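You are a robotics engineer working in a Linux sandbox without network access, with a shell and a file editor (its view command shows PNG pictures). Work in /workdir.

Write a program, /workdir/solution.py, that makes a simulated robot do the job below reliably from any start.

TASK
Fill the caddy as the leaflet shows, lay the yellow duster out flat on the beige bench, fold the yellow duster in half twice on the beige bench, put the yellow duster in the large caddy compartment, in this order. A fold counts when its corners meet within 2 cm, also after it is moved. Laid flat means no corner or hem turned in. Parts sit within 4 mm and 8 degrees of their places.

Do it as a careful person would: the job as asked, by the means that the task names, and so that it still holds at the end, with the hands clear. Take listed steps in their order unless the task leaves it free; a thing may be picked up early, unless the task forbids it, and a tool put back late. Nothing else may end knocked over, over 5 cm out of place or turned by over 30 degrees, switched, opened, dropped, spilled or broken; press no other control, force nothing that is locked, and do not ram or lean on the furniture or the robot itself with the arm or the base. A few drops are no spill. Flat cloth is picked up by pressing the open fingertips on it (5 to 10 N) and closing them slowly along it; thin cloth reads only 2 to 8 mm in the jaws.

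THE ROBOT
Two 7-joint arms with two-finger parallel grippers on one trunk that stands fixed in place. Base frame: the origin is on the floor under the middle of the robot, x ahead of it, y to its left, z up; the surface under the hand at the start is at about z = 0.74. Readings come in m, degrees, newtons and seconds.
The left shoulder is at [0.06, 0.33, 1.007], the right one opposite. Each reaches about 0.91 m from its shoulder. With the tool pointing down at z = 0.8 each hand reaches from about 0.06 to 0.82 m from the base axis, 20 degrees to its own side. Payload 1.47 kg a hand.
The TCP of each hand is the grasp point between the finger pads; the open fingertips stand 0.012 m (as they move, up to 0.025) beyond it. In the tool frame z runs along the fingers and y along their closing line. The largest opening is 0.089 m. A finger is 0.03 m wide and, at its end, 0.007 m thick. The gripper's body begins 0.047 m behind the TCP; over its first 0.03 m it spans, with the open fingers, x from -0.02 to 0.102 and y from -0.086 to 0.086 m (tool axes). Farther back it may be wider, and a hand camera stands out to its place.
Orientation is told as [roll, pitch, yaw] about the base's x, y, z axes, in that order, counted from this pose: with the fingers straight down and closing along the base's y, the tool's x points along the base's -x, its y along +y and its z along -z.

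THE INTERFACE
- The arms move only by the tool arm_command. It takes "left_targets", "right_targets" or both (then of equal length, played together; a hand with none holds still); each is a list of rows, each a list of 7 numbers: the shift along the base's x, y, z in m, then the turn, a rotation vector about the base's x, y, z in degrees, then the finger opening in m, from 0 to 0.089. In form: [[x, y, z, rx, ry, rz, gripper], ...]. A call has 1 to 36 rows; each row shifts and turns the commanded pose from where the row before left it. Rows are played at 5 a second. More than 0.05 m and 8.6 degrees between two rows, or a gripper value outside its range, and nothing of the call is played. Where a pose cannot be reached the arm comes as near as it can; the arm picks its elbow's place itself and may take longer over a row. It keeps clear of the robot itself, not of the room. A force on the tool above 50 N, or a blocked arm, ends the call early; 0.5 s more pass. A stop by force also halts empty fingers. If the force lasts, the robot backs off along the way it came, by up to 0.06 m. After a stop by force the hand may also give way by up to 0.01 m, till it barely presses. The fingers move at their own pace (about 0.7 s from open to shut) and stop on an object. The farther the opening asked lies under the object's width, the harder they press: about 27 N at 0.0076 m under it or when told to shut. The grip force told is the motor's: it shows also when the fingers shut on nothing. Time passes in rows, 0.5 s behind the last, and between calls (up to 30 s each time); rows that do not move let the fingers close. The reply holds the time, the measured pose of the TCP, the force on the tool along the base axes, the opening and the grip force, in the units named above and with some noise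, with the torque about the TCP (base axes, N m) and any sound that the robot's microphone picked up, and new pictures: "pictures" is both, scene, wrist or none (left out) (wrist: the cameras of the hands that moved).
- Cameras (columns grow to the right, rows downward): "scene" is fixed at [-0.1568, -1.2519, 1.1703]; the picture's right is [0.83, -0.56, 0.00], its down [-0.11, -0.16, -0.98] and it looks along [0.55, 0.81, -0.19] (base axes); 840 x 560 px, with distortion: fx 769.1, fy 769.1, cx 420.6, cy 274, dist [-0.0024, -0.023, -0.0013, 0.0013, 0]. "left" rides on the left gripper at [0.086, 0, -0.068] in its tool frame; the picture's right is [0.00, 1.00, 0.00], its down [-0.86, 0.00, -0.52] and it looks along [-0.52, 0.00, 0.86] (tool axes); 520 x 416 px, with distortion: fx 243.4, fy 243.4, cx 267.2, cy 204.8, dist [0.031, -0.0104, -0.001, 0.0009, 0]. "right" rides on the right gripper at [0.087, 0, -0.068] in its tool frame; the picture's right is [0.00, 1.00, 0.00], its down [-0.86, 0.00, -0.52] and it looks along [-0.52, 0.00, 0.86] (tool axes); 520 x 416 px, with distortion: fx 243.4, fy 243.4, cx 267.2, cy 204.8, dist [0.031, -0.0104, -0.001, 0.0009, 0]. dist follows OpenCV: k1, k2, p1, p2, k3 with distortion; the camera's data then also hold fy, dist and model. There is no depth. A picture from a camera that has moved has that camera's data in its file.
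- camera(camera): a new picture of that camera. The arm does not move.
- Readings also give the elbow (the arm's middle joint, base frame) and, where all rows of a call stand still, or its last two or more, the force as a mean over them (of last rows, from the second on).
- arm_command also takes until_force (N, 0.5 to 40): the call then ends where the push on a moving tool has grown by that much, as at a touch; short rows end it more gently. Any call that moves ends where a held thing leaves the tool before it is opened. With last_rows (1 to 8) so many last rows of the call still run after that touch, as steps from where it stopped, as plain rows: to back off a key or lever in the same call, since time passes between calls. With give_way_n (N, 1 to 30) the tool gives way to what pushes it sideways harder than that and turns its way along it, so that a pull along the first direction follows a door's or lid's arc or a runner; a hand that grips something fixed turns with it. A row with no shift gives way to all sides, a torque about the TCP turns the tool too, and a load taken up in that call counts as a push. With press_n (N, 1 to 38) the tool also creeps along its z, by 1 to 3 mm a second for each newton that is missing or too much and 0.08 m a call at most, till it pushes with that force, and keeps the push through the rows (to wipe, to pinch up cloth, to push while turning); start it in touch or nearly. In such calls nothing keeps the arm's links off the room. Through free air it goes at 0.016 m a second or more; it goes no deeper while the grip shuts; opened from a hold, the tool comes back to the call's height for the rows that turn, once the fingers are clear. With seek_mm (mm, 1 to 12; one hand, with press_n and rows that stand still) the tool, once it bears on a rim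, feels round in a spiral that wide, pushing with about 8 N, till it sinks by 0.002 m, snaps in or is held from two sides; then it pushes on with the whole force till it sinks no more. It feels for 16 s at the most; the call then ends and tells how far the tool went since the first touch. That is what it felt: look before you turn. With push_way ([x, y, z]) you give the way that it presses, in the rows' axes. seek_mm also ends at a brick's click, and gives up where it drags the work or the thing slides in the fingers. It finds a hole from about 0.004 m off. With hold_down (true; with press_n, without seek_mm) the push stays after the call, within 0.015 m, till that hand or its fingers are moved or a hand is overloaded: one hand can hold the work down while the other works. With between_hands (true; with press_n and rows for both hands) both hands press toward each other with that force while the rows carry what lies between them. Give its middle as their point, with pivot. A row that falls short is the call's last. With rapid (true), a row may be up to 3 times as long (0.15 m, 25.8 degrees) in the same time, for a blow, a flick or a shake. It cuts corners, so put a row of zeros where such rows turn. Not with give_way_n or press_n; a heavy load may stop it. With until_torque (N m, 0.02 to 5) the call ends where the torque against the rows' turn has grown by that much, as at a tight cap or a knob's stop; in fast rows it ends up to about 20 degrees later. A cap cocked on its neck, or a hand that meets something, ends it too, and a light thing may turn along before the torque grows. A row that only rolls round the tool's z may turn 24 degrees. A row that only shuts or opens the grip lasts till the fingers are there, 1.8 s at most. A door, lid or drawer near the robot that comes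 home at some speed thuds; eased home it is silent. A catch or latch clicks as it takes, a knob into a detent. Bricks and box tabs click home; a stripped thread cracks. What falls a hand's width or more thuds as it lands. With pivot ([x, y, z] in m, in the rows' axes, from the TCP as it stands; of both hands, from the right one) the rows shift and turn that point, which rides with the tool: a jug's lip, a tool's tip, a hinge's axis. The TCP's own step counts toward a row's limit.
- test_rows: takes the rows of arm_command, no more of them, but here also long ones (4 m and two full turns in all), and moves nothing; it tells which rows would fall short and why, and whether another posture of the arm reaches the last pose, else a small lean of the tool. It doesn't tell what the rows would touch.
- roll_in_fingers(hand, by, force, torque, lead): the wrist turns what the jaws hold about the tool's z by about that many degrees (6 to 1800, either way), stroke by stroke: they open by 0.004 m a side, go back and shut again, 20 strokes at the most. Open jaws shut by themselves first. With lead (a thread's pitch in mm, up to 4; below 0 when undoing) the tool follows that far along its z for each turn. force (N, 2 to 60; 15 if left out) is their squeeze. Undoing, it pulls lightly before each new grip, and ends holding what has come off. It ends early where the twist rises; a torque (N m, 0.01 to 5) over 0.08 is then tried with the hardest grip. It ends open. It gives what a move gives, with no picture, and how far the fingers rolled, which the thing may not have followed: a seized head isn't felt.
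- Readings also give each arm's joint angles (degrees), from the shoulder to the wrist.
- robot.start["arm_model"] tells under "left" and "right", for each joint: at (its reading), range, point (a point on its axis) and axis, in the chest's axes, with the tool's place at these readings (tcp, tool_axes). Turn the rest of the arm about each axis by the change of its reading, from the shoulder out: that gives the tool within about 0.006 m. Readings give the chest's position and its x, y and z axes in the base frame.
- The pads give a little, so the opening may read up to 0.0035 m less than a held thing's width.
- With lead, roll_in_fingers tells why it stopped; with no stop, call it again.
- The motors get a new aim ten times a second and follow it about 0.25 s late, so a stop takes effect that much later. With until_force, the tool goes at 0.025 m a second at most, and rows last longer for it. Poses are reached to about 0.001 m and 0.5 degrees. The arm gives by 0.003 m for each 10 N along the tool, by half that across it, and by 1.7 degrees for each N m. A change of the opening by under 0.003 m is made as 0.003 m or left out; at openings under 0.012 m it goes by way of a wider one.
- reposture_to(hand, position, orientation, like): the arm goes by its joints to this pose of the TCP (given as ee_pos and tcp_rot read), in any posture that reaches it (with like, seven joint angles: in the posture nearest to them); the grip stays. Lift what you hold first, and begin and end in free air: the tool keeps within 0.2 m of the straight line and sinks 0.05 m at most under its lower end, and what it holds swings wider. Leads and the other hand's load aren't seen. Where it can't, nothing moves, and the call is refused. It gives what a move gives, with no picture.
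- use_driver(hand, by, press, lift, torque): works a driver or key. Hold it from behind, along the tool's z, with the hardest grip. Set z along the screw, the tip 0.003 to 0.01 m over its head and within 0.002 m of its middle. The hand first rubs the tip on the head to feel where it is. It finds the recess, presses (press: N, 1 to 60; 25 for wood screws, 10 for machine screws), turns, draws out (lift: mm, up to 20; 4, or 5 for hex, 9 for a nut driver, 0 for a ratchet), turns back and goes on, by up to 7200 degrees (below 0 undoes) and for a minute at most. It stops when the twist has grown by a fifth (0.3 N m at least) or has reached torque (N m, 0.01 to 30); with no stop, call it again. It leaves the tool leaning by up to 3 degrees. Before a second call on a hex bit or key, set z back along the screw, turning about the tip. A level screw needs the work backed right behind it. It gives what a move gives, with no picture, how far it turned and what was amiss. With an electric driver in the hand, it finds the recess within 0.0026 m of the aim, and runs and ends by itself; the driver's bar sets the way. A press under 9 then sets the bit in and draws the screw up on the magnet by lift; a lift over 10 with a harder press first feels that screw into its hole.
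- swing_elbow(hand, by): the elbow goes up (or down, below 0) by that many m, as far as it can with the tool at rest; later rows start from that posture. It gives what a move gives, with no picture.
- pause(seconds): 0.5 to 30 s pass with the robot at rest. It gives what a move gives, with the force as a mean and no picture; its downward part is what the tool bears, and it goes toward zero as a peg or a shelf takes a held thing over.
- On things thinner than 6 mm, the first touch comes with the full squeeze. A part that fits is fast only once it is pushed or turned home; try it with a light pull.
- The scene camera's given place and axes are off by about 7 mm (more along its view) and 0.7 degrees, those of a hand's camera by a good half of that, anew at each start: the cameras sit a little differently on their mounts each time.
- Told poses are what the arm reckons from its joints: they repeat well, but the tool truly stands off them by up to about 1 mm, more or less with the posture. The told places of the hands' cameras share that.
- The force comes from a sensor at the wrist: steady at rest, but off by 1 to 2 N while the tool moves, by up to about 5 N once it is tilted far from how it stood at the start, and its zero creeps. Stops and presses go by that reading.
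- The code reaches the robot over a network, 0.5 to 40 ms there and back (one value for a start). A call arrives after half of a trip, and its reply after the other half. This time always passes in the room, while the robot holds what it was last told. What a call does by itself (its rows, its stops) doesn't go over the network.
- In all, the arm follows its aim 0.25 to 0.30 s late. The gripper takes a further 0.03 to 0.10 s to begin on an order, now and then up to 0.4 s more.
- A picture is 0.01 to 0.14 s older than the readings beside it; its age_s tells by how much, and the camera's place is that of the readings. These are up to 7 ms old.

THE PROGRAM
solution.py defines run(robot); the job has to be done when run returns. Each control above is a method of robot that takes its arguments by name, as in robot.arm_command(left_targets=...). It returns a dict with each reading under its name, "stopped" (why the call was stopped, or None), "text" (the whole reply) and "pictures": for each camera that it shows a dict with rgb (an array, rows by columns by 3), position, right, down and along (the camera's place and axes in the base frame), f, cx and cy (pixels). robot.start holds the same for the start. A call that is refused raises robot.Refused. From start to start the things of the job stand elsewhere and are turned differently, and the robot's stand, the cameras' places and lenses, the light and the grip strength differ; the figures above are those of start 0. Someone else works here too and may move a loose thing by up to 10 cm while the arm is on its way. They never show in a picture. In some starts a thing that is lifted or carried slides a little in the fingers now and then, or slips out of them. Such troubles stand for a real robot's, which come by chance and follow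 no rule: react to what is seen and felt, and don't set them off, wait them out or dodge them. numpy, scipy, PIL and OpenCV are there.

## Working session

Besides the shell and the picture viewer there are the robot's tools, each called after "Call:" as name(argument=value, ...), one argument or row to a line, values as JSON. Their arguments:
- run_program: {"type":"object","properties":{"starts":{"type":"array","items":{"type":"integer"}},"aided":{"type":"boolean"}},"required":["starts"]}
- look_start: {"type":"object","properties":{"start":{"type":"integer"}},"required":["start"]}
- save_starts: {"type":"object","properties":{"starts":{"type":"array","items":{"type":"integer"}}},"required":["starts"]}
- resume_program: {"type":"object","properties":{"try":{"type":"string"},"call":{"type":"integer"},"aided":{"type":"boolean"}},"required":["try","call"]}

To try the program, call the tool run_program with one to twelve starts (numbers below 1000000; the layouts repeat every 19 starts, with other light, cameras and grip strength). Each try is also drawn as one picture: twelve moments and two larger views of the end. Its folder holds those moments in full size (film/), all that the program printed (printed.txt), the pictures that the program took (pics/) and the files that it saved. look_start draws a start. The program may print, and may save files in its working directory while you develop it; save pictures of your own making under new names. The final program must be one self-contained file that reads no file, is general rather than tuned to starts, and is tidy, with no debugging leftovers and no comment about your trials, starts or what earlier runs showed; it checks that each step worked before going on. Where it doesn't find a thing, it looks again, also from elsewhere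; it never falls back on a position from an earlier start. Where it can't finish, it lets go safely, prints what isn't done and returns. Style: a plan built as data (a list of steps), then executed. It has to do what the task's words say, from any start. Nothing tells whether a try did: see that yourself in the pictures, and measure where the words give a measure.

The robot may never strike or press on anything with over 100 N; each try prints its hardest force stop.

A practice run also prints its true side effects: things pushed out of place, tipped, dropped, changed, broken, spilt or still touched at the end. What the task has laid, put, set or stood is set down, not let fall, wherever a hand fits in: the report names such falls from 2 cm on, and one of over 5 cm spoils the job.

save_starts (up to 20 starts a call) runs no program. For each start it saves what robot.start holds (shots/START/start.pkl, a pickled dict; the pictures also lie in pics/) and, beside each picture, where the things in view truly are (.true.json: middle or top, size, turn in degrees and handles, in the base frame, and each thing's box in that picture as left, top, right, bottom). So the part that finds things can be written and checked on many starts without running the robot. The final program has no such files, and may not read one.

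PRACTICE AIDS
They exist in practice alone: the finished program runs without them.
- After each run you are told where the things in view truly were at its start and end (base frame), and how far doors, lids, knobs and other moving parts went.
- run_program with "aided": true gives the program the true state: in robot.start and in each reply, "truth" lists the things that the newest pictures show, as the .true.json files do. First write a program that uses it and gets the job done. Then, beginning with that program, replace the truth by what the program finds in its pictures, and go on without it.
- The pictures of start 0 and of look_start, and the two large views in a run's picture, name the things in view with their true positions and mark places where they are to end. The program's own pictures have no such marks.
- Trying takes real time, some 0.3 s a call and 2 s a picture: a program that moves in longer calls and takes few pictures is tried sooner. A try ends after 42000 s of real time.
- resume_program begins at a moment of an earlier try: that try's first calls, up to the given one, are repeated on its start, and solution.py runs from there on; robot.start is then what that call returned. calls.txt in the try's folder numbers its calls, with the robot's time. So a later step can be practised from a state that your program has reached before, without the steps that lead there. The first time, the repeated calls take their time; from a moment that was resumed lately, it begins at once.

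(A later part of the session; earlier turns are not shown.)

```bash
cd /workdir; sed -n 1,130p src/80_duster.py; echo ......; sed -n 255,467p src/80_duster.py
```

```text
# ---------------------------------------------------------------- handling the duster

HEM_PINCH, FOLD_PINCH = 0.04, 0.05
HANGING = 0.273
FULL_SIDE, HALF_SIDE = (0.292, 0.32), (0.132, 0.164)
OVERHANG, TURNING_ROOM = 0.025, 0.04
FOLD_HOLD, STOW_HOLD = Pose(0, 0.016, 0), Pose(0, 0.03, 0)
COMPARTMENT = Pose(0, 0.054, 0)

# Ways to lay hanging cloth, as (x, height): first from the bench's edge, then from where the hands end.
LAY_OPEN = ((0.08, 0.298), (-0.03, 0.29), (-0.03, 0.2), (0.1, 0.17)), ((-0.09, 0.08), (0.0, 0.005))
LAY_HALVED = ((0.06, 0.16), (-0.025, 0.155), (-0.025, 0.1), (0.06, 0.085)), ((-0.06, 0.055), (0.0, 0.005))
BRUSH_HEM = (), ((0.0, 0.006), (0.07, 0.006), (0.06, 0.06))


def swing(start, end, count=6):
    """Stages from one to the other, rising first; a pair of hands turns about its middle."""
    stages, middles = [], [np.mean([pinch.point for pinch in ends.values()], 0) for ends in (start, end)]
    for share in np.linspace(0, 1, count + 1)[1:]:
        late = share ** 1.5
        middle = middles[0] + (middles[1] - middles[0]) * vec(late, late, share ** 0.7)
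        stages.append({})
        for hand in start:
            before, after = start[hand].point - middles[0], end[hand].point - middles[1]
            arm = heading(bearing(before) + late * wrap(bearing(after) - bearing(before)))
            stages[-1][hand] = Pinch(middle + arm * (norm(before) + late * (norm(after) - norm(before))),
                                     start[hand].yaw + late * (end[hand].yaw - start[hand].yaw))
    return stages


def standby(pinches):
    """The stage from which the hands go down to the pinches: high above them and well apart."""
    middle = np.mean([pinch.point for pinch in pinches.values()], 0)
    return {hand: pinch.moved(level(pinch.point - middle) * max(0.12 - norm(pinch.point - middle), 0) + UP * 0.19)
            for hand, pinch in pinches.items()}


def edgewise(side, x, height, tilt, opening=0.0):
    """The left hand's aim with the nearer pad's front edge at x of the side's frame and the fingers tilted along x."""
    ahead = heading(side.yaw)
    lean = turn(-left_of(ahead) * tilt)
    axes = lean @ tool(side.yaw + 90)
    middle = side.world((x, 0, BENCH + height)) + lean @ ahead * max(opening, 0.004) / 2
    return Aim(middle - axes[:, 2] * tip_length(opening), axes, opening)


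def scooping(side, over):
    """Aims that bring one finger under a side that overhangs the bench so far, and those that shut the other on it."""
    way = [(-0.012, 0.09, 30), (-0.008, 0.003, 30), (0.012, -0.031, 30), (over - 0.006, -0.012, 33),
           (over - 0.004, 0.004, 38), (over + 0.002, 0.009, 40)]
    return ([edgewise(side, *stage, OPEN) for stage in way],
            [edgewise(side, over + 0.002, 0.01, 40, opening)
             for opening in (0.07, 0.055, 0.04, 0.028, 0.016, 0.006, 0, 0, 0)])


def turning_over(side, over, length):
    """Aims that carry a held side over in a low arc, in which the cloth's own curve keeps its corners up."""
    end = length - over - 0.01
    way = [(over + 0.01, 0.028, 28), (over + 0.03, 0.048, 12), (over + 0.06, 0.06, 0), (end - 0.11, 0.055, 0),
           (end - 0.03, 0.04, 0), (end - 0.008, 0.027, 0), (end, 0.014, 0)]
    return [edgewise(side.then(Pose(0, 0, 0.6)), *stage) for stage in way]


class Folder:
    """Spreads, folds and stows the duster."""

    def __init__(self, hands, scene):
        self.hands = hands
        self.scene = scene
        self.centre = self.sheet = None
        self.rounds = 0

    def see(self):
        """Finds the duster's outline, from above and from three sides."""
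        hands, spot = self.hands, self.work_spot()
        hands.rise(LEFT)
        hands.park(RIGHT)
        places = [spot, spot - vec(0, 0.25, 0), at(self.scene.caddy.then(COMPARTMENT).centre, BENCH), spot]
        for centre in places if self.centre is None else [self.centre, *places]:
            for _ in range(2):
                views = [hands.look_from(LEFT, *self.viewpoint(centre, 180, 0))]
                sheet = Sheet(views, centre)
                if sheet.area < 0.004:
                    break
                centre = at(sheet.centre, BENCH)
                views += [hands.look_from(LEFT, *self.viewpoint(centre, yaw, 32)) for yaw in (90, 215, 335)]
                sheet = Sheet(views, centre)
                if sheet.area >= 0.004 and sheet.whole:
                    log('SEE',round(sheet.area/0.09,3),round(sheet.stray,4),np.round(sheet.sides*1000),'curl',round(max(map(sheet.curled,DIAGONALS))*1e3),'blunt',round(max(map(sheet.blunt,DIAGONALS))*1000,1),'ruf',round(sheet.ruffled()*1e6),tcloth()); log('CURL',[round(sheet.curled(d)*1e3) for d in DIAGONALS],tcurl())  #DEV
                    self.sheet, self.centre = sheet, centre
                    return sheet
        raise Trouble("the duster was not found")

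    def viewpoint(self, target, yaw, slant):
        """The reachable pose nearest to one that looks at the target along that heading and slant."""
        options = []
        for change, less, nearer in product((0, 20, -20), (0, 8, 16, 24), (0, 0.05, 0.1, 0.15, 0.25)):
            eye = target + 0.4 * UP - heading(yaw + change) * (0.4 * math.tan(math.radians(slant - less)) - 0.06)
            axes = tool(yaw + change, min(max(CAMERA_TILT - slant + less, 0), 40))
            place = eye - axes @ CAMERA_IN_TOOL + nearer * level(SHOULDER[LEFT] - eye)
            options.append((abs(change) / 40 + less / 8 + nearer / 0.04, place, axes))
        for _, place, axes in sorted(options, key=lambda option: option[0]):
            if self.hands.posture(LEFT, place, axes) is not None:
                return place, axes
        raise Trouble("the duster lies out of sight")

    def fingertips(self, hand, pinch, opening=0.0, most=32):
        """The aim that puts the fingertips there, leaning no more than reach needs; or None."""
        out = at(pinch.point - SHOULDER[hand], 0.0)
        for lean in range(0, most + 1, 4):
            axes = leaning(pinch.yaw, left_of(level(out)) * lean * (1 if norm(out) < 0.3 else -1))
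            place = pinch.point - axes[:, 2] * tip_length(opening) + UP * abs(axes[2, 1]) * (opening / 2 + 0.004)
            if self.hands.posture(hand, place, axes, opening) is not None:
                return Aim(place, axes)
        return None

    def aims(self, stages, opening=0.0, most=32):
        """Each hand's aims through the stages; None if any of them is out of reach or too near to something."""
        paths, obstacles = {hand: [] for hand in stages[0]}, self.scene.obstacles()
        body = np.concatenate([box(*block) for block in gripper_blocks(opening)])
        for stage in stages:
            for hand, pinch in stage.items():
                aim = self.fingertips(hand, pinch, opening, most)
                if aim is None or gripper_gaps(aim.place, aim.axes, opening, obstacles).min() < 0.008:
                    return None
                paths[hand].append(aim)
            for one, other in permutations([path[-1] for path in paths.values()], 2):
                if gripper_gaps(one.place, one.axes, opening, body @ other.axes.T + other.place).min() < 0.004:
......
        self.centre = spot
        if hands.move(lift) and self.holds(HANDS):
            apart = self.stretch()
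            lay, brush = (self.aims(self.spreading(spot, yaws, apart, way), opening)
                          for way, opening in ((LAY_OPEN, 0.0), (BRUSH_HEM, 0.06)))
            if lay and hands.move({hand: lay[hand][1:] for hand in HANDS}, step=0.02):
                hands.grip(HANDS, 0.06)
                return hands.move(brush, step=0.012) if brush else self.release(HANDS, 0.06)
        return self.set_down()

    def lies_flat(self, leeway):
        """Whether the duster is a smooth, full square. The corner that will end on top must lie the flattest."""
        sheet, side = self.sheet, (SIDE - 0.0045 * leeway, FULL_SIDE[1])
        return (sheet.measures(side, side, 0.008 * leeway) and sheet.curled(FAR_RIGHT) < 0.0095 * leeway
                and all(sheet.blunt(way) < 0.009 * leeway and sheet.curled(way) < 0.015 * leeway for way in DIAGONALS)
                and sheet.ruffled() < 100e-6 * leeway)

    def spread(self):
        """Lays the duster out flat on the work spot."""
        self.rounds += 1
        if self.rounds > 1:
            self.set_down()
        for attempt in range(24):
            sheet = self.see()
            if self.lies_flat(np.clip(0.8 + 0.05 * attempt, 1, 1.5)) and norm(sheet.centre - self.work_spot()) < 0.06:
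                return
            self.open_out(attempt)
        raise Trouble("the duster does not lie flat")

    def ways_to_halve(self):
        """Yields pinches at both ends of the duster's middle line, and the hands' aims from there on."""
        side, width = self.sheet.side_facing(heading(90))
        places, y = [side.world((x, 0, BENCH)) for x in (0.019, width - 0.019)], self.work_spot()[1]
        for most, ahead, flips in product((0, 8, 16, 24), (0, 0.04, 0.08, 0.12), product((0, 180), repeat=2)):
            middle = vec(self.scene.edge + 0.245 + ahead, y, BENCH)
            pinches, end = {}, {}
            for hand, place, sign, flip in zip(HANDS, places, (1, -1), flips):
                yaw = flip - 90 * sign
                pinches[hand] = Pinch(place, yaw + wrap(side.yaw + 90))
                end[hand] = Pinch(middle + vec(0, sign * (width / 2 - 0.019), 0), yaw)
            lay = self.laying(end, LAY_HALVED)
            paths = self.can_pinch(pinches, FOLD_PINCH) and self.aims(swing(pinches, lay[0], 4) + lay[1:], 0.0, most)
            if paths:
                log('HALVE',most,ahead,flips,pinches,end)  #DEV
                yield pinches, paths, middle - vec(SIDE / 4, 0, 0)

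    def check_fold(self, length, *corners):
        """Raises unless the duster is a clean rectangle that long, sharp and smooth at its loose corners."""
        sheet = self.sheet
        if not (sheet.measures(length, HALF_SIDE, 0.015)
                and all(sheet.blunt(way) < 0.009 and sheet.ruffled(way, 0.07) < 200e-6 for way in corners)):
            raise Trouble("the duster's corners do not meet")

    def halve(self):
        """Lifts the flat duster by its middle line, so that the halves hang together, and lays it down."""
        pinches, paths, centre = next(self.ways_to_halve(), (None,) * 3)
        if pinches is None or not self.pinch(pinches, FOLD_PINCH):
            raise Trouble("the duster could not be taken by its middle")
        if not (self.hands.move(paths, step=0.017) and self.holds(HANDS)):
            raise Trouble("the duster was lost while it was folded")
        self.release(HANDS, 0.02)
        self.centre = centre
        self.see()
        peek(self.hands,'halved')  #DEV
        self.check_fold(FULL_SIDE, NEAR_LEFT, NEAR_RIGHT)

    def reaches(self, aims):
        return all(self.hands.posture(LEFT, aim.place, aim.axes, aim.opening) is not None for aim in aims)

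    def hover(self, aim):
        """Brings the open left hand to the aim; tells whether the duster still lies as seen."""
        hands = self.hands
        hands.rise(LEFT, aim.place[2])
        hands.travel(LEFT, aim.place, aim.axes)
        hands.grip([LEFT], OPEN, 2)
        return self.unmoved(LEFT)

    def slide(self, start, goal):
        """Presses the open fingertips on the duster at one pose and drags it to another; tells whether it did."""
        hands, twist, options = self.hands, wrap(goal.yaw - start.yaw), []
        turned = goal.centre + vec(TURNING_ROOM * abs(twist) / 90, 0, 0)
        way = [(start.centre + share * (turned - start.centre), share) for share in np.linspace(0, 1, 7)]
        for yaw in (90, -90, 0, 180):
            stages = [Aim(at(place, BENCH + 0.004 + tip_length(OPEN)), tool(start.yaw + yaw + share * twist), OPEN)
                      for place, share in way + [(goal.centre, 1.0)]]
            if self.reaches(stages):
                postures = [hands.posture(LEFT, aim.place, aim.axes) for aim in stages]
                if np.abs(np.diff(postures, axis=0)).max() < 90:
                    options.append((np.abs(postures)[:, 6].max() + 50 * (yaw % 180 == 0), stages))
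        if not options:
            raise Trouble("the duster cannot be reached to slide it")
        _, stages = min(options, key=lambda option: option[0])
        log('SLIDE',start,goal,yaw_and_lean(stages[0].axes)[0])  #DEV
        if not self.hover(replace(stages[0], place=stages[0].place + UP * 0.14)):
            return False
        hands.go(LEFT, Aim(stages[0].place + UP * 0.005), step=0.03)
        for _ in range(4):
            hands.move({LEFT: [Aim()] * 8}, press_n=3)
            if hands.force(LEFT)[2] > 2:
                break
        for aim in stages:
            aim.place[2] = hands.aim[LEFT].place[2]
        hands.go(LEFT, *stages[1:], step=0.008, spin=5, press_n=3)
        hands.shift(LEFT, UP * 0.08)
        self.centre = at(goal.centre, BENCH)
        return True

    def bring_to_edge(self, way, y, length):
        """Slides the duster, that long, until its side that faces that way overhangs the bench; gives that side."""
        for _ in range(6):
            side, span = self.sheet.side_facing(way)
            log('SIDE',side,round(span,4),round(self.scene.edge-side.x,4))  #DEV
            if span < length - 0.008:
                side = side.then(Pose(span - length, 0, 0))
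            elif abs(self.scene.edge - side.x - OVERHANG) < 0.004 and abs(side.yaw) < 3 and abs(side.y - y) < 0.02:
                return side
            middle, area = Pose(length / 2, 0, 0), self.sheet.area
            if self.slide(side.then(middle), Pose(self.scene.edge - OVERHANG, y, 0).then(middle)):
                way = heading(180)
            if abs(self.see().area / area - 1) > 0.15:
                break
        raise Trouble("the duster did not slide to the bench's edge")

    def station(self, length, hold):
        """The y at which the duster, that long, can be turned, taken at the bench's edge and carried over."""
        obstacles = cKDTree(self.scene.obstacles()[:, :2])
        for y in np.arange(0.02, -0.2, -0.02):
            side = Pose(self.scene.edge - OVERHANG, y, 0)
            held, middles = side.then(hold), side.world(box(length / 2 + vec(0, TURNING_ROOM), [0], [0]))
            if (obstacles.query(middles[:, :2])[0].min() > math.hypot(length, SIDE / 2) / 2 + 0.02
                    and self.reaches(scooping(held, OVERHANG)[0] + turning_over(held, OVERHANG, length))):
                return y
        raise Trouble("the bench's edge cannot be reached")

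    def take_side(self, way, hold, least):
        """Grips the side that faces that way through all its layers, at least that thick, so far off its middle.

        Gives the pose of the place held, its overhang and the duster's length from there."""
        hands, (_, length) = self.hands, self.sheet.side_facing(way)
        y = self.station(length, hold)
        for _ in range(3):
            side = self.bring_to_edge(way, y, length)
            peek(self.hands,'edge')  #DEV
            way, held, over = heading(180), side.then(hold), self.scene.edge - side.x
            scoop, shut = scooping(held, over)
            if self.hover(scoop[0]):
                if hands.go(LEFT, *scoop[1:3], step=0.02) and hands.go(LEFT, *scoop[3:], *shut, step=0.008):
                    log('TAKE',hands.width(LEFT),hands.squeeze(LEFT))  #DEV
                    if least < hands.width(LEFT) < least + 0.004:
                        return held, over, length
                    hands.go(LEFT, *shut[4::-1], scoop[-1])
                hands.shift(LEFT, vec(-0.03, 0, 0.06), step=0.01)
            self.see()
        raise Trouble("the duster's side could not be gripped")

    def let_fall_flat(self):
        """Opens a little and draws the fingers up, so that the side held upright falls flat."""
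        self.hands.grip([LEFT], 0.021)
        self.hands.shift(LEFT, UP * 0.05, step=0.01)

    def quarter(self):
        """Takes one end of the once folded duster and lays it on the other."""
        held, over, length = self.take_side(heading(270), FOLD_HOLD, 0.0022)
        if not (self.hands.go(LEFT, *turning_over(held, over, length), step=0.015) and self.holds([LEFT])):
            raise Trouble("the duster was lost while it was folded")
        self.let_fall_flat()
        self.centre = held.world((0.75 * length, 0, BENCH))
        self.see()
        log('QUARTER',held.sees(self.sheet.side_facing(heading(180))[0]),round(length,4)); peek(self.hands,'quartered')  #DEV
        self.check_fold(HALF_SIDE, FAR_LEFT)

    def stowing(self, over, length):
        """Aims that lower the hanging duster at the compartment's far wall and lay it toward the near one."""
        side, hang = self.scene.caddy.then(COMPARTMENT).then(Pose(-length / 2, STOW_HOLD.y, 0)), length - over
        way = [(0.0, hang + 0.185), (length - 0.04, hang + 0.075), (length - 0.02, hang + 0.04),
               (length + 0.018, hang + 0.014)]
        way += [(length + 0.008 - (hang + 0.002) * math.sin(angle), 0.021 + (hang - 0.021) * math.cos(angle))
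                for angle in np.radians((8, 25, 45, 65, 90))]
        aims = [next((aim for aim in (edgewise(side, x, height, tilt) for tilt in range(10, 55, 3))
                      if self.reaches([aim])), None) for x, height in way]
        if any(aim is None for aim in aims):
            raise Trouble("the large compartment cannot be reached")
        return aims

    def stow(self):
        """Takes the folded duster by its four loose hems and lays it in the large compartment."""
        hands, scene = self.hands, self.scene
        held, over, length = self.take_side(heading(90), STOW_HOLD, 0.0036)
        lift = [edgewise(held, over + x, height, tilt)
                for x, height, tilt in ((0.01, 0.05, 35), (0.05, 0.12, 20), (0.09, 0.3, 10))]
        above = self.stowing(over, length)[0]
        if not (hands.go(LEFT, *lift, step=0.025) and hands.travel(LEFT, above.place, above.axes)):
            raise Trouble("the duster was lost on its way to the caddy")
        hands.wait([LEFT], 1)
        scene.find_caddy([hands.look(LEFT)])
        log('CADDY',scene.caddy,tpose('caddy'),hands.width(LEFT))  #DEV
        aims = self.stowing(over, length)
        if not (self.holds([LEFT]) and hands.go(LEFT, *aims[1:3], step=0.02) and hands.go(LEFT, *aims[3:], step=0.012)):
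            raise Trouble("the duster could not be lowered into the caddy")
        self.let_fall_flat()
        self.check_stowed()

    def check_stowed(self):
        """Raises unless the duster lies on the large compartment's floor, with its corners still together."""
        hands, scene = self.hands, self.scene
        self.centre = at(scene.caddy.then(COMPARTMENT).centre, BENCH)
        views = [hands.look_from(LEFT, *self.viewpoint(self.centre, yaw, 8)) for yaw in (180, 90, 250)]
        scene.find_caddy(views)
        sheet = self.sheet = Sheet(scene.uncovered(views), self.centre, CADDY_FLOOR + 0.006)
        peek(hands,'stowed'); log('STOWED',round(sheet.area/0.09,3),round(sheet.stray,4),np.round(sheet.sides*1000),'ruf',round(sheet.ruffled()*1e6),np.round(scene.caddy.then(COMPARTMENT).local(sheet.corners)[:,:2]*1000).tolist(),tcloth())  #DEV
        if sheet.area < 0.004 or np.abs(scene.caddy.then(COMPARTMENT).local(sheet.corners)[:, :2]).max() > 0.105:
            raise Trouble("the duster is not in the large compartment")
        self.check_fold(HALF_SIDE, NEAR_LEFT)
```

```bash
cd /workdir; cat src/90_plan.py; cat src/30_things.py; cat dev/m.py
```

```text
# ---------------------------------------------------------------- the job

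@dataclass
class Step:
    """One step of the job. Its action checks its own result; if that fails, the job goes back to the step named."""
    name: str
    action: Callable
    again_from: str = None


def make_plan(scene, packer, folder):
    survey, spread = "find the kit", "lay the duster out flat"
    return [Step(survey, scene.survey, again_from=survey),
            *[Step(f"put the {part.name} in its place", partial(packer.fit, part)) for part in KIT],
            Step("check the filled caddy", packer.review),
            Step(spread, folder.spread, again_from=spread),
            Step("fold the duster in half", folder.halve, again_from=spread),
            Step("fold the duster in half again", folder.quarter, again_from=spread),
            Step("put the duster in the large compartment", folder.stow, again_from=spread),
            Step("check the caddy once more", packer.review)]


def execute(plan, retries=5):
    """Works through the plan; gives the steps that are not done."""
    names, index = [step.name for step in plan], 0
    while index < len(plan):
        try:
            log('STEP',names[index])  #DEV
            plan[index].action()
            index += 1
        except Trouble as trouble:
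            print(f"Could not {names[index]}: {trouble}.")
            if plan[index].again_from is None or retries == 0:
                break
            index, retries = names.index(plan[index].again_from), retries - 1
    return names[index:]


def run(robot):
    hands = Hands(robot)
    scene = Scene(hands)
    hands.park(RIGHT)
    undone = execute(make_plan(scene, Packer(hands, scene), Folder(hands, scene)))
    for hand in HANDS:
        with suppress(Trouble):
            hands.let_go(hand)
            hands.park(hand)
    print("Not done: " + "; ".join(undone) + "." if undone else "The job is done.")

# ---------------------------------------------------------------- rigid things

TEAL, PINK, BLUE = vec(-1, 0.8, 0.2), vec(0.5, -1, 0.5), vec(-0.2, -0.8, 1)
BRIGHT = vec(0.5, 0.0, 0.5)
DIVIDER_TOP, RACK_TOP = CADDY_FLOOR + 0.044, BENCH + 0.014


@dataclass(eq=False)
class Shape:
    """How a thing looks and what room it takes, in its own frame: x to its back, z as on the bench."""
    colour: np.ndarray
    outline: np.ndarray
    loops: np.ndarray
    white: Callable = None
    round: bool = False

    def __post_init__(self):
        self.body = self.loops.reshape(-1, 3)
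        self.foot, self.top = self.body[:, 2].min(), self.body[:, 2].max()
        self.middle = UP * (self.foot + self.top) / 2
        self.least_support = 0.3 if self.round else 0.65

    def skin(self):
        """The middles of small patches all over the surface, and their outward normals as long as their areas."""
        foot, top = ([loop * (scale, scale, 1) for scale in (0.0, 0.4, 0.7)] for loop in self.loops[[0, -1]])
        loops = np.array([*foot, *self.loops, *top[::-1]])
        ahead = np.roll(loops, -1, 1)
        middles = (loops[:-1] + loops[1:] + ahead[:-1] + ahead[1:]) / 4
        return middles.reshape(-1, 3), np.cross(ahead[:-1] - loops[1:], ahead[1:] - loops[:-1]).reshape(-1, 3) / 2


def walls(half_x, half_y, foot, top, step=0.008):
    """Loops of points round an upright box, from its foot to its top."""
    corners = np.array([(1, 1), (-1, 1), (-1, -1), (1, -1), (1, 1)]) * (half_x, half_y)
    loop = np.concatenate([np.linspace(start, end, math.ceil(norm(end - start) / step), endpoint=False)
                           for start, end in zip(corners, corners[1:])])
    return np.array([[at(point, z) for point in loop] for z in np.linspace(foot, top, int((top - foot) / step) + 2)])


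def divider(length):
    return Shape(BRIGHT, box((-0.0015, 0.0015), (-length / 2, length / 2), [DIVIDER_TOP]),
                 walls(0.0015, length / 2, CADDY_FLOOR, DIVIDER_TOP), lambda x, z: z > 0)


def bottle(colour, outline, white, *profile):
    heights = np.linspace(0, profile[-1][1], 20)
    radii = np.interp(heights, *np.transpose(profile)[::-1])
    return Shape(colour, outline, rings(*zip(radii, heights), count=16).reshape(20, 16, 3), white, round=True)


CADDY = Shape(TEAL, box(*np.outer(CADDY_HALF, (-1, 1)), (BENCH, CADDY_RIM)),
              walls(*CADDY_HALF, BENCH, CADDY_RIM, 0.012))
LONG_DIVIDER, SHORT_DIVIDER = divider(0.199), divider(0.097)
SPONGE = Shape(PINK, box((-0.015, 0.008), (-0.042, 0.042), [BENCH + 0.06]), walls(0.015, 0.042, BENCH, BENCH + 0.06),
               lambda x, z: x > 0.008)
CREAM = bottle(PINK, rings((0.014, 0.1155), (0.014, 0.1355)), lambda x, z: z < BENCH + 0.113,
               (0.025, 0.083), (0.014, 0.113), (0.014, 0.134), (0.004, 0.142))
SPRAY = bottle(BLUE, rings((0.023, 0.002), (0.023, 0.1), (0.013, 0.117)), lambda x, z: z > BENCH + 0.115,
               (0.023, 0.098), (0.0135, 0.115), (0.0135, 0.134), (0.008, 0.136), (0.008, 0.152))
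RIBS = np.concatenate([box((-0.039, -0.029, 0.029, 0.039), (-0.145, -0.056, -0.05), BENCH + vec(0.012, 0.024)),
                       box((-0.095, 0.095), (-0.051, -0.041), BENCH + vec(0.012, 0.024, 0.035, 0.046))])
RACK_PLACES = (Pose(-0.0175, 0, 0), Pose(0.0175, -0.066, 0), Pose(0.0175, 0.066, 0))
RACK_BODY = grid((0, 0), (0.035, 0.125), 0.005, RACK_TOP)[::2, ::2].reshape(-1, 3)
RACK_FROM_EDGE, RACK_FROM_END = 0.1315, 0.265
LEAFLET = np.array([(0.27 + 0.7 * height, y, BENCH + height)
                    for height in np.arange(0, 0.27, 0.015) for y in np.arange(-0.24, 0.241, 0.015)])


def level_map(views, image_of, points):
    """The mean over the views of an image's values at the points, and how many views show each point."""
    total, count = np.zeros(points.shape[:-1]), np.zeros(points.shape[:-1])
    for view in views:
        pixels = view.project(points)
        shown = view.shows(pixels)
        total += shown * view.sample(image_of(view), pixels)
        count += shown
    return total / np.maximum(count, 1), count


def best_match(evidence, points, inside, reach, halo, yaws):
    """The pose at which a pattern covers most evidence and its halo least, with a score of up to 1."""
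    step = points[1, 0, 0] - points[0, 0, 0]
    spots, best = grid((0, 0), (reach + halo,) * 2, step, 0.0), (-1.0, None)
    for yaw in yaws:
        local = Pose(0, 0, yaw).local(spots)
        pattern = inside(local[..., 0], local[..., 1])
        around = ~pattern & (ndimage.distance_transform_edt(~pattern) * step <= halo)
        kernel = pattern / pattern.sum() - 0.7 * around / around.sum()
        score = cv2.filter2D(evidence.astype(np.float32), -1, kernel, borderType=cv2.BORDER_CONSTANT)
        index = np.unravel_index(np.argmax(score), score.shape)
        best = max(best, (float(score[index]), Pose(*points[index][:2], yaw)), key=lambda match: match[0])
    return best


def search(shape, views, centre, half):
    """The rough pose of a coloured thing: where the views agree on its colour at the height of its widest part."""
    z, step, inside, reach, yaws = {
        CADDY: (CADDY_RIM, 0.004, lambda x, y: (abs(x) < CADDY_HALF[0]) & (abs(y) < CADDY_HALF[1]), 0.19,
                range(-40, 41, 2)),
        SPONGE: (SPONGE.top, 0.002, lambda x, y: (abs(x + 0.0035) < 0.0115) & (abs(y) < 0.042), 0.046,
                 range(-90, 90, 5)),
        CREAM: (BENCH + 0.13, 0.002, lambda x, y: np.hypot(x, y) < 0.014, 0.016, [0]),
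        SPRAY: (BENCH + 0.098, 0.002, lambda x, y: np.hypot(x, y) < 0.023, 0.025, [0]),
    }[shape]
    points = grid(centre, half, step, z)
    mean, count = level_map(views, lambda view: view.share(shape.colour), points)
    evidence = (1.5 * mean ** 2 - 0.5) * np.minimum(count / min(len(views), 2), 1)
    score, pose = best_match(evidence, points, inside, reach, 0.012, yaws)
    return pose if score > 0.25 else None


def search_rack(views, centre, half):
    """The rough pose of the rack, by the bright top edges of its three dividers."""
    points = grid(centre, half, 0.0015, DIVIDER_TOP)
    mean, _ = level_map(views, lambda view: np.log(view.smooth @ BRIGHT + 10), points)
    ridge = np.clip(mean - np.maximum(np.roll(mean, 3, 0), np.roll(mean, -3, 0)), 0, 0.3) / 0.3

    def inside(x, y):
        return np.any([(abs(x - place.x) < 0.0015) & (abs(y - place.y) < length / 2)
                       for place, length in zip(RACK_PLACES, (0.199, 0.097, 0.097))], 0)

    score, pose = best_match(ridge, points, inside, 0.12, 0.005, np.arange(-6, 6.1, 1.0))
    return pose if score > 0.12 else None


def find_edges(view, shape, pose, reach):
    """Along the shape's outline: its points, the nearest edges of its colour, their normals, and the points tried."""
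    seen = pose.world(shape.outline) - view.eye
    hull = shape.outline[cv2.convexHull(np.float32(seen[:, :2] / -seen[:, 2:]), returnPoints=False)[:, 0]]
    points, along = [], []
    for start, end in zip(hull, np.roll(hull, -1, 0)):
        count = max(round(norm(end - start) / 0.003), 1)
        points += [start + (end - start) * (k + 0.5) / count for k in range(count)]
        along += [(end - start) / norm(end - start)] * count
    points = np.array(points)
    pixels = view.project(pose.world(points))
    tangents = view.project(pose.world(points + np.array(along) * 0.001)) - pixels
    tangents /= np.linalg.norm(tangents, axis=1, keepdims=True) + 1e-9
    normals = tangents[:, ::-1] * (-1, 1)
    offsets = np.arange(-reach - 2.5, reach + 2.6, 0.5)
    strips = (pixels[:, None, None] + normals[:, None, None] * offsets[:, None, None]
              + tangents[:, None, None] * np.arange(-1.0, 1.1)[:, None])
    tried = view.shows(strips).all((1, 2))
    colours = view.sample(view.rgb, strips).mean(2)
    drop = -ndimage.gaussian_filter1d(colours @ shape.colour, 1.5, axis=1, order=1)[:, 5:-5]
    index, height = peak(drop)
    found = tried & (height > 0.017 * (colours.mean((1, 2)) + 20)) & (index > 0.5) & (index < drop.shape[1] - 1.5)
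    edges = pixels + normals * (offsets[5] + index / 2)[:, None]
    return points[found], edges[found], normals[found], int(tried.sum())


def fit_outline(shape, views, pose, reach=8, slack=None):
    """Refines a pose on the edges in the views and tells which share of the outline bears it out.

    With `slack` (m, degrees) the views' camera mount is refined too, by about that much."""
    start = views[0].mount.copy()
    spread = np.repeat(slack, 3) if slack else np.ones(0)
    state = np.concatenate([[pose.x, pose.y, pose.yaw, 0.0], np.zeros(len(spread))])
    guess, unit = state.copy(), np.concatenate([[0.001, 0.001, 0.5, 0.2], spread])
    doubt = np.concatenate([[0.02, 0.02, 0.01 if shape.round else 10.0, 0.3], spread])

    def misses(values):
        mount, tried = start + values[4:] if slack else start, Pose(*values[:3], pose.lift)
        return np.concatenate([((view.project(tried.world(points), mount) - edges) * normals).sum(1) + values[3]
                               for view, (points, edges, normals, _) in zip(views, found)])

    def cost(values):
        return np.concatenate([misses(values) * weights, (values - guess) / doubt])

    for its_reach in (reach, (reach + 2) / 2, 2, 2):
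        found = [find_edges(view, shape, Pose(*state[:3], pose.lift), its_reach) for view in views]
        if sum(len(points) for points, *_ in found) < 8:
            return pose, 0.0
        for width in (its_reach, its_reach / 2, its_reach / 4):
            weights = 1 / np.sqrt(1 + (misses(state) / width) ** 2)
            state = least_squares(cost, state, x_scale=unit, max_nfev=6).x
        if slack:
            views[0].mount[:] = start + state[4:]
    support = (np.abs(misses(state)) < 1.2).sum() / sum(tried for *_, tried in found)
    return Pose(*state[:3], pose.lift), float(support)


def white_side_back(views, pose):
    """The sponge's pose, turned half round if its white layer lies on the other side of the pink."""
    turned = pose.then(Pose(-0.007, 0, 180))
    strip = box((0.0105, 0.0125), np.linspace(-0.035, 0.035, 15), [SPONGE.top])
    return max(pose, turned, key=lambda one: level_map(views, lambda view: view.rgb.min(2), one.world(strip))[0].mean())


def label_yaw(shape, views, pose):
    """The bottle's yaw by the side edges of its label, which is at the front, and how well they show."""
    half, colour = (60, -BLUE + vec(0.5, -0.5, 0)) if shape is SPRAY else (53, PINK)
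    steps = np.arange(1.0, 25.0, 1.5)
    angles = np.outer((-1, 1), (half,))[:, None] + np.outer((1, -1), steps)[:, None] * vec(1, -1)[:, None]
    out = -np.stack([np.cos(np.radians(angles)), np.sin(np.radians(angles)), 0 * angles], -1)
    radius = 0.023 if shape is SPRAY else (abs(out / (0.023, 0.025, 1)) ** 3.2).sum(-1, keepdims=True) ** (-1 / 3.2)
    surface = (out * radius)[..., None, :] + UP * (BENCH + np.linspace(0.052, 0.074, 6))[:, None]
    yaws = np.arange(-180.0, 180.0)
    turns = turn(np.outer(yaws, UP))
    points, normals = (np.einsum("yij,...j->y...i", turns, own) for own in (surface, out))
    points += pose.centre
    scores, weights = np.zeros(360), np.zeros(360)
    for view in views:
        pixels, sight = view.project(points), view.eye - points[..., 0, :]
        distance = np.linalg.norm(sight, axis=-1)
        facing = (sight * normals).sum(-1) / distance
        weight = np.clip(facing - 0.15, 0, 0.4) * view.shows(pixels).all(-1) * np.minimum(0.3 / distance, 1)
        weight = weight.min(2) * np.exp(-steps / 10)
        tint = view.sample(view.smooth @ colour / (view.light + 12), pixels).mean(-1)
        scores += ((tint[:, :, 0] - tint[:, :, 1]) * weight).sum((1, 2))
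        weights += weight.sum((1, 2))
    best = int(np.argmax(scores))
    return yaws[best], scores[best]

def shove(H,S,dy,dx):
    c=S.caddy; y0=0.153+(-0.025 if dy>0 else 0.025); o=H.aim[LEFT].opening
    H.rise(LEFT,1.0); H.grip([LEFT],0.0)
    p=c.world((dx,y0,BENCH+0.055))
    dy=min(dy,S.rack.y+0.262-c.y-0.153-0.03)
    H.travel(LEFT,at(p,1.0),tool(180)); H.go(LEFT,Aim(p))
    H.shift(LEFT,vec(0,dy+np.sign(dy)*0.018,0),step=0.008); H.shift(LEFT,vec(0,-np.sign(dy)*0.01,0)); H.rise(LEFT,1.0); H.grip([LEFT],o)
    H.look(LEFT); print('SHOVED',c,tpose('caddy'))
def run(robot):
    H=Hands(robot); S=Scene(H); P=Packer(H,S); F=Folder(H,S)
    rng=np.random.default_rng(int(abs(H.place(LEFT)).sum()*1e4)+int(robot.start['pictures']['left']['f']*100))
    when=int(rng.integers(0,10)); part_k=int(rng.integers(3,6)); cloth_k=int(rng.integers(0,7)); n={'take':0,'cloth':0,'see':0}
    def go(): shove(H,S,rng.choice([-1,-1,1])*rng.uniform(0.05,0.1),rng.uniform(-0.02,0.02))
    move,see=P.move,F.see
    choose=P.choose
    def choose2(part):
        k=n['take']; n['take']+=1
        if k==when: go()
        if k==part_k and part in LOOSE:
            d=heading(rng.uniform(0,360))*rng.uniform(0.01,0.1); S.where[part].x+=d[0]*0.4; S.where[part].y+=d[1]; print('FOOLED',part.name,np.round(d*1000))
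        return choose(part)
    def see2():
        sheet=see(); k=n['see']; n['see']+=1
        if when>=6 and k==2*(when-6): go()
        if k==cloth_k:
            d=heading(rng.uniform(0,360))*rng.uniform(0.02,0.1); print('FOOLED cloth',k,np.round(d*1000))
            for a in ('points','outline','corners','centre'): setattr(sheet,a,getattr(sheet,a)+d)
            for v in sheet.views: v.picture={**v.picture,'position':v.picture['position']+d}
            F.centre=F.centre+d
        return sheet
    P.choose,F.see=choose2,see2
    H.park(RIGHT)
    undone=execute(make_plan(S,P,F))
    for hand in HANDS: H.let_go(hand); H.park(hand)
    print('UNDONE',undone)
```

```bash
cd /workdir/tools; time python mv.py sight stow 2>&1 | tail -12
```

```text
508 543 6 sight miss 1; 508 545 6 sight off 3; 510 530 7 stow miss 1; 511 448 6 sight WRONG 25; 512 447 7 stow miss 1; 513 234 6 sight off 3; 514 421 7 stow miss 1; 515 361 6 sight off 7; 515 363 6 sight off 5; 515 599 7 stow miss 1; 516 455 7 stow miss 1; 517 371 6 sight off 4; 518 517 7 stow miss 1; 520 359 6 sight off 8; 
('sight', 'none') {'miss': (1, 0.55, 0.55, 0.55), 'WRONG': (1, 0.63, 0.63, 0.63), 'ok': (72, 0.72, 0.99, 1.0), 'off': (6, 0.62, 0.75, 0.84)}
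('sight', 'along') {'miss': (5, 0.43, 0.49, 0.57), 'WRONG': (10, 0.71, 0.78, 0.84), 'ok': (56, 0.75, 0.99, 1.0), 'off': (9, 0.62, 0.77, 0.89)}
('sight', 'any') {'miss': (3, 0.5, 0.53, 0.58), 'WRONG': (2, 0.8, 0.82, 0.85), 'ok': (63, 0.77, 0.99, 1.0), 'off': (12, 0.64, 0.8, 0.89)}
('stow', 'none') {'miss': (6, 0.59, 0.6, 0.6), 'ok': (7, 0.6, 0.61, 0.64)}
('stow', 'along') {'miss': (11, 0.29, 0.32, 0.6), 'ok': (2, 0.61, 0.62, 0.63)}
('stow', 'any') {'miss': (8, 0.13, 0.59, 0.6), 'ok': (5, 0.6, 0.61, 0.63)}
real	1m34.387s
user	1m34.392s
sys	0m0.128s
```

```bash
cd /workdir; cat src/20_view.py; cat tools/lib.py; sed -n 130,256p src/80_duster.py
```

```text
# ---------------------------------------------------------------- pictures

class View:
    """A hand camera's picture; `mount` corrects the camera's told place (3 in m) and axes (3 in degrees)."""

    def __init__(self, picture, mount, gains, fingers):
        self.picture = picture
        self.mount = mount
        self.rgb = np.float32(picture["rgb"] * gains)
        self.focal = vec(picture["f"], picture.get("fy", picture["f"]))
        self.middle = vec(picture["cx"], picture["cy"])
        self.dist = np.asarray(picture.get("dist", np.zeros(5)), float)
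        self.size = vec(self.rgb.shape[1], self.rgb.shape[0])
        self.smooth = cv2.GaussianBlur(self.rgb, (0, 0), 0.8)
        self.light = self.smooth.mean(2)
        self.fingers = fingers
        self.blank([])

    def frame(self, mount=None):
        mount = self.mount if mount is None else mount
        axes = np.column_stack([self.picture[key] for key in ("right", "down", "along")])
        return self.picture["position"] + axes @ mount[:3], axes @ turn(mount[3:])

    @property
    def eye(self):
        return self.frame()[0]

    def project(self, points, mount=None):
        eye, axes = self.frame(mount)
        seen = (np.asarray(points) - eye) @ axes
        depth = np.maximum(seen[..., 2], 1e-3)
        x, y = np.clip(seen[..., 0] / depth, -2, 2), np.clip(seen[..., 1] / depth, -2, 2)
        k1, k2, p1, p2, k3 = self.dist
        r2 = np.minimum(x * x + y * y, 3.0)
        gain = 1 + r2 * (k1 + r2 * (k2 + r2 * k3))
        bent = np.stack([x * gain + 2 * p1 * x * y + p2 * (r2 + 2 * x * x),
                         y * gain + 2 * p2 * x * y + p1 * (r2 + 2 * y * y)], -1)
        return bent * self.focal + self.middle

    def silhouette(self, bodies, margin):
        """The pixels that the bodies, each given by its points, cover or come near."""
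        image = np.zeros(self.light.shape, np.uint8)
        for points in bodies:
            hull = cv2.convexHull(np.rint(self.project(points)).astype(np.int32))
            cv2.fillConvexPoly(image, hull, 1)
            cv2.polylines(image, [hull], True, 1, 2 * margin)
        return image > 0

    def blank(self, bodies):
        """Marks the gripper and the bodies as hiding what lies behind them."""
        self.clear = ~(self.silhouette(self.fingers, 7) | self.silhouette(bodies, 3))
        self.clear[int(0.89 * self.size[1]):] = False
        return self

    def without(self, bodies):
        return copy.copy(self).blank(bodies)

    def shows(self, pixels):
        """Which pixels lie in the picture, off the gripper and off what is blanked out."""
        return np.all((pixels >= 1) & (pixels <= self.size - 2), -1) & (self.sample(self.clear, pixels) > 0.5)

    def share(self, colour):
        """For each pixel, from 0 to 1, how surely it has the colour."""
        return np.clip((self.smooth @ colour / (self.light + 12) - 0.1) / 0.14, 0, 1)

    def sample(self, image, pixels):
        flat = np.asarray(pixels, np.float32).reshape(-1, 2)
        padded = np.concatenate([flat, np.zeros((-len(flat) % 1000, 2), np.float32)]).reshape(-1, 1000, 2)
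        values = cv2.remap(np.asarray(image, np.float32), padded, None, cv2.INTER_LINEAR)
        return values.reshape(-1, *image.shape[2:])[:len(flat)].reshape(*pixels.shape[:-1], *image.shape[2:])


def grid(centre, half, step, z):
    """Points on a level, indexed by x, then y."""
    xs = centre[0] + np.arange(-round(half[0] / step), round(half[0] / step) + 1) * step
    ys = centre[1] + np.arange(-round(half[1] / step), round(half[1] / step) + 1) * step
    x, y = np.meshgrid(xs, ys, indexing="ij")
    return np.stack([x, y, np.full_like(x, z)], -1)


def peak(profiles):
    """Where each row of values is highest, between the samples, and how high."""
    rows = np.arange(len(profiles))
    best = np.clip(np.argmax(profiles, 1), 1, profiles.shape[1] - 2)
    low, top, high = (profiles[rows, best + k] for k in (-1, 0, 1))
    return best + np.clip((low - high) / np.minimum(2 * (low + high - 2 * top), -1e-6), -1, 1), top

import glob,sys,pickle,json
for _f in sorted(glob.glob('/workdir/src/*.py')): exec(compile(open(_f).read(),_f,'exec'))
sys.path.insert(0,'/workdir/tools')
from montage import montage
from views import load
from layouts import things as layout
np.set_printoptions(precision=4,suppress=True,linewidth=180)
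def u8(rgb,gain=1.0): return np.clip(np.asarray(rgb)[...,::-1]*gain,0,255).astype(np.uint8).copy()
def show(ims,cols=3,scale=1.0,labs=None): montage(ims,cols,'/workdir/viz/m.png',scale,labs or [str(i) for i in range(len(ims))])
def mk(r,m,g=np.ones(3)):
    h=r['cam']; rd=r['reading']; ro,pi,ya=rd[h+'_tcp_rot']
    return View(r["pic"],m,g,[f@tool(ya,pi,ro).T+np.array(rd[h+'_ee_pos']) for f in finger_parts(rd[h+'_grip_width'])])
def err(p,t): return f"({(p.x-t['centre'][0])*1000:.1f},{(p.y-t['centre'][1])*1000:.1f},{wrap(p.yaw-t['yaw']-90):.1f})" if p else None
def tp(t): return Pose(*t['centre'][:2],t['yaw']+90)
def history(run,names=None):
    """prints the changes of the true poses over a run"""
    last={}
    for n,r in load(run).items():
        k=0
        for t in r['truth'] or []:
            nm=t['name']
            if nm=='short divider': nm+=str(k); k+=1
            if 'centre' not in t or nm in('yellow duster',) or (names and nm not in names): continue
            v=(t['centre'],t.get('yaw'),t.get('tilt'))
            if last.get(nm)!=v: print(n,r['tag'][:24],nm,*v)
            last[nm]=v
def log(*a): pass
terr=tlie=lambda *a:''
                if gripper_gaps(one.place, one.axes, opening, body @ other.axes.T + other.place).min() < 0.004:
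                    return None
        return paths

    def laying(self, end, way):
        """The stages of a way that draws hanging cloth over the bench's edge, which combs it straight, to its end."""
        edge = self.scene.edge - next(iter(end.values())).point[0]
        return [{hand: pinch.moved(vec(start + x, 0, height)) for hand, pinch in end.items()}
                for start, curve in zip((edge, 0.0), way) for x, height in curve]

    def can_pinch(self, pinches, opening):
        return self.aims([pinches], opening, 0) and self.aims([standby(pinches)])

    def pinch(self, pinches, opening):
        """Takes the duster at those places; tells whether each hand holds it."""
        hands = self.hands
        low = {hand: Aim(pinch.point + UP * (0.0045 + tip_length(opening)), tool(pinch.yaw))
               for hand, pinch in pinches.items()}
        for hand, (high,) in self.aims([standby(pinches)]).items():
            hands.rise(hand)
            hands.travel(hand, high.place, high.axes)
        if not self.unmoved(LEFT if LEFT in pinches else RIGHT):
            return False
        down = {hand: [Aim(aim.place + UP * 0.07, aim.axes, opening), aim] for hand, aim in low.items()}
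        if hands.move(down, step=0.03):
            hands.move({hand: [Aim()] * 6 + [Aim(opening=0.0)] * 3 for hand in pinches}, press_n=7)
        log('PINCH',[hands.width(h) for h in pinches],[np.round((hands.place(h)-low[h].place)*1000,1) for h in pinches])  #DEV
        if not self.holds(pinches):
            self.release(pinches, opening)
        return self.holds(pinches)

    def unmoved(self, hand):
        return self.sheet.still_in(self.hands.look(hand))

    def holds(self, hands):
        return all(0.0012 < self.hands.width(hand) < 0.018 and self.hands.aim[hand].opening == 0 for hand in hands)

    def release(self, hands, opening):
        self.hands.move({hand: [Aim(opening=opening)] * 3 + [Aim(self.hands.aim[hand].place + UP * 0.06)]
                         for hand in hands}, step=0.03)

    def set_down(self):
        """Lays the duster on the work spot if a hand still holds it, and frees both hands."""
        hands, spot = self.hands, self.work_spot()
        holder = next((hand for hand in HANDS if self.holds([hand])), None)
        log('SETDOWN',holder,tcloth())  #DEV
        for hand in HANDS:
            if hand != holder:
                hands.grip([hand], HEM_PINCH)
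                hands.park(hand)
        if holder:
            yaw = hands.arm[holder].outward(spot) + 180
            high, *down = (self.fingertips(holder, Pinch(spot + vec(x, 0, height), yaw))
                           for x, height in ((-0.1, 0.36), (-0.1, 0.26), (0.06, 0.02)))
            hands.rise(holder, high.place[2])
            hands.travel(holder, high.place, high.axes)
            hands.go(holder, *down, step=0.025)
            self.release([holder], 0.06)
            self.centre = spot

    def fetch(self, attempt):
        """Takes the duster with one hand from wherever it lies and sets it down on the work spot."""
        for point, hand, yaw in product(self.sheet.innermost()[:150], HANDS, np.arange(0, 360, 45) + 100 * attempt):
            pinches = {hand: Pinch(at(point, BENCH + 0.006), yaw)}
            if self.can_pinch(pinches, FOLD_PINCH):
                log('FETCH',pinches)  #DEV
                self.hands.park(RIGHT if hand == LEFT else LEFT)
                self.pinch(pinches, FOLD_PINCH)
                return self.set_down()
        raise Trouble("the duster cannot be reached")

    def stretch(self):
        """Moves the hands apart until the cloth between them is taut; tells how far apart they are then."""
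        hands = self.hands
        left, right = (hands.aim[hand].place for hand in HANDS)
        way = level(left - right)
        more = way * (0.36 - norm(left - right)) / 2
        hands.move({LEFT: [Aim(left + more)], RIGHT: [Aim(right - more)]}, step=0.002, until_force=2.5)
        hands.move({hand: [Aim(hands.aim[hand].place - side * 0.002 * way)] for hand, side in zip(HANDS, (1, -1))})
        log('STRETCH',round(norm(hands.place(LEFT) - hands.place(RIGHT)),4))  #DEV
        return norm(hands.aim[LEFT].place - hands.aim[RIGHT].place)

    def spreading(self, spot, yaws, apart, way=LAY_OPEN):
        """The stages of a way that leaves the duster on the spot, held by its far hem with the hands so far apart."""
        return self.laying({hand: Pinch(spot + vec(HANGING - SIDE / 2, side * apart / 2, 0), yaws[hand])
                            for hand, side in zip(HANDS, (1, -1))}, way)

    def work_spot(self):
        """The middle of a free square of bench on which both hands can spread the duster."""
        obstacles, yaws = self.scene.obstacles(), {LEFT: -90, RIGHT: 90}
        for back, aside in sorted(product((0, 0.04, 0.08), np.arange(0, 0.3, 0.02)), key=sum):
            spot = vec(max(self.scene.edge + 0.19, 0.5) + back, -aside, BENCH)
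            if (np.abs(obstacles - spot)[:, :2].max(1).min() > SIDE / 2 + 0.04
                    and self.aims(self.spreading(spot, yaws, SIDE))
                    and self.aims(self.spreading(spot, yaws, SIDE, BRUSH_HEM), 0.06)):
                return spot
        raise Trouble("there is no room to spread the duster")

    def ways_to_open(self, spot, inward):
        """Yields pinches on the outline, best first, with the hands' yaws once aloft and their aims on the way up."""
        for ends in self.sheet.pairs(inward)[:400]:
            for pair, flips in product((ends, ends[::-1]), product((0, 180), repeat=2)):
                axis, apart = bearing(pair[0].point - pair[1].point), norm(pair[0].point - pair[1].point)
                pinches = {hand: Pinch(one.point, one.yaw + flip) for hand, one, flip in zip(HANDS, pair, flips)}
                yaws = {hand: pinches[hand].yaw + wrap(90 - axis) + wrap(axis + facing - one.yaw)
                        for hand, one, facing in zip(HANDS, pair, (180, 0))}
                if abs(wrap(90 - axis)) < 110 and self.can_pinch(pinches, HEM_PINCH):
                    lift = self.aims(swing(pinches, self.spreading(spot, yaws, apart)[0]))
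                    if lift and all(self.aims(self.spreading(spot, yaws, span)) for span in (apart, SIDE)):
                        log('PAIR',inward,round(apart,3),round(axis),flips,tnear(pair[0].point),tnear(pair[1].point))  #DEV
                        yield pinches, yaws, lift

    def open_out(self, attempt):
        """Takes the duster by two places near its outline, stretches it in the air and lays it down again.

        Where it lies double, every other pinch is set farther in, so as to take the upper layer alone."""
        hands, share = self.hands, self.sheet.area / SIDE ** 2
        doubled = share < 0.7 and attempt % 2 == 0 and (attempt > 0 or self.rounds > 1)
        inward = 0.034 if doubled else 0.016 + 0.002 * (attempt % 3)
        spot = self.work_spot() - AHEAD * 0.05 * (share < 0.3)
        pinches, yaws, lift = next(self.ways_to_open(spot, inward), (None,) * 3)
        if pinches is None:
            return self.fetch(attempt)
        if not self.pinch(pinches, HEM_PINCH):
            return None
        self.centre = spot
        if hands.move(lift) and self.holds(HANDS):
```

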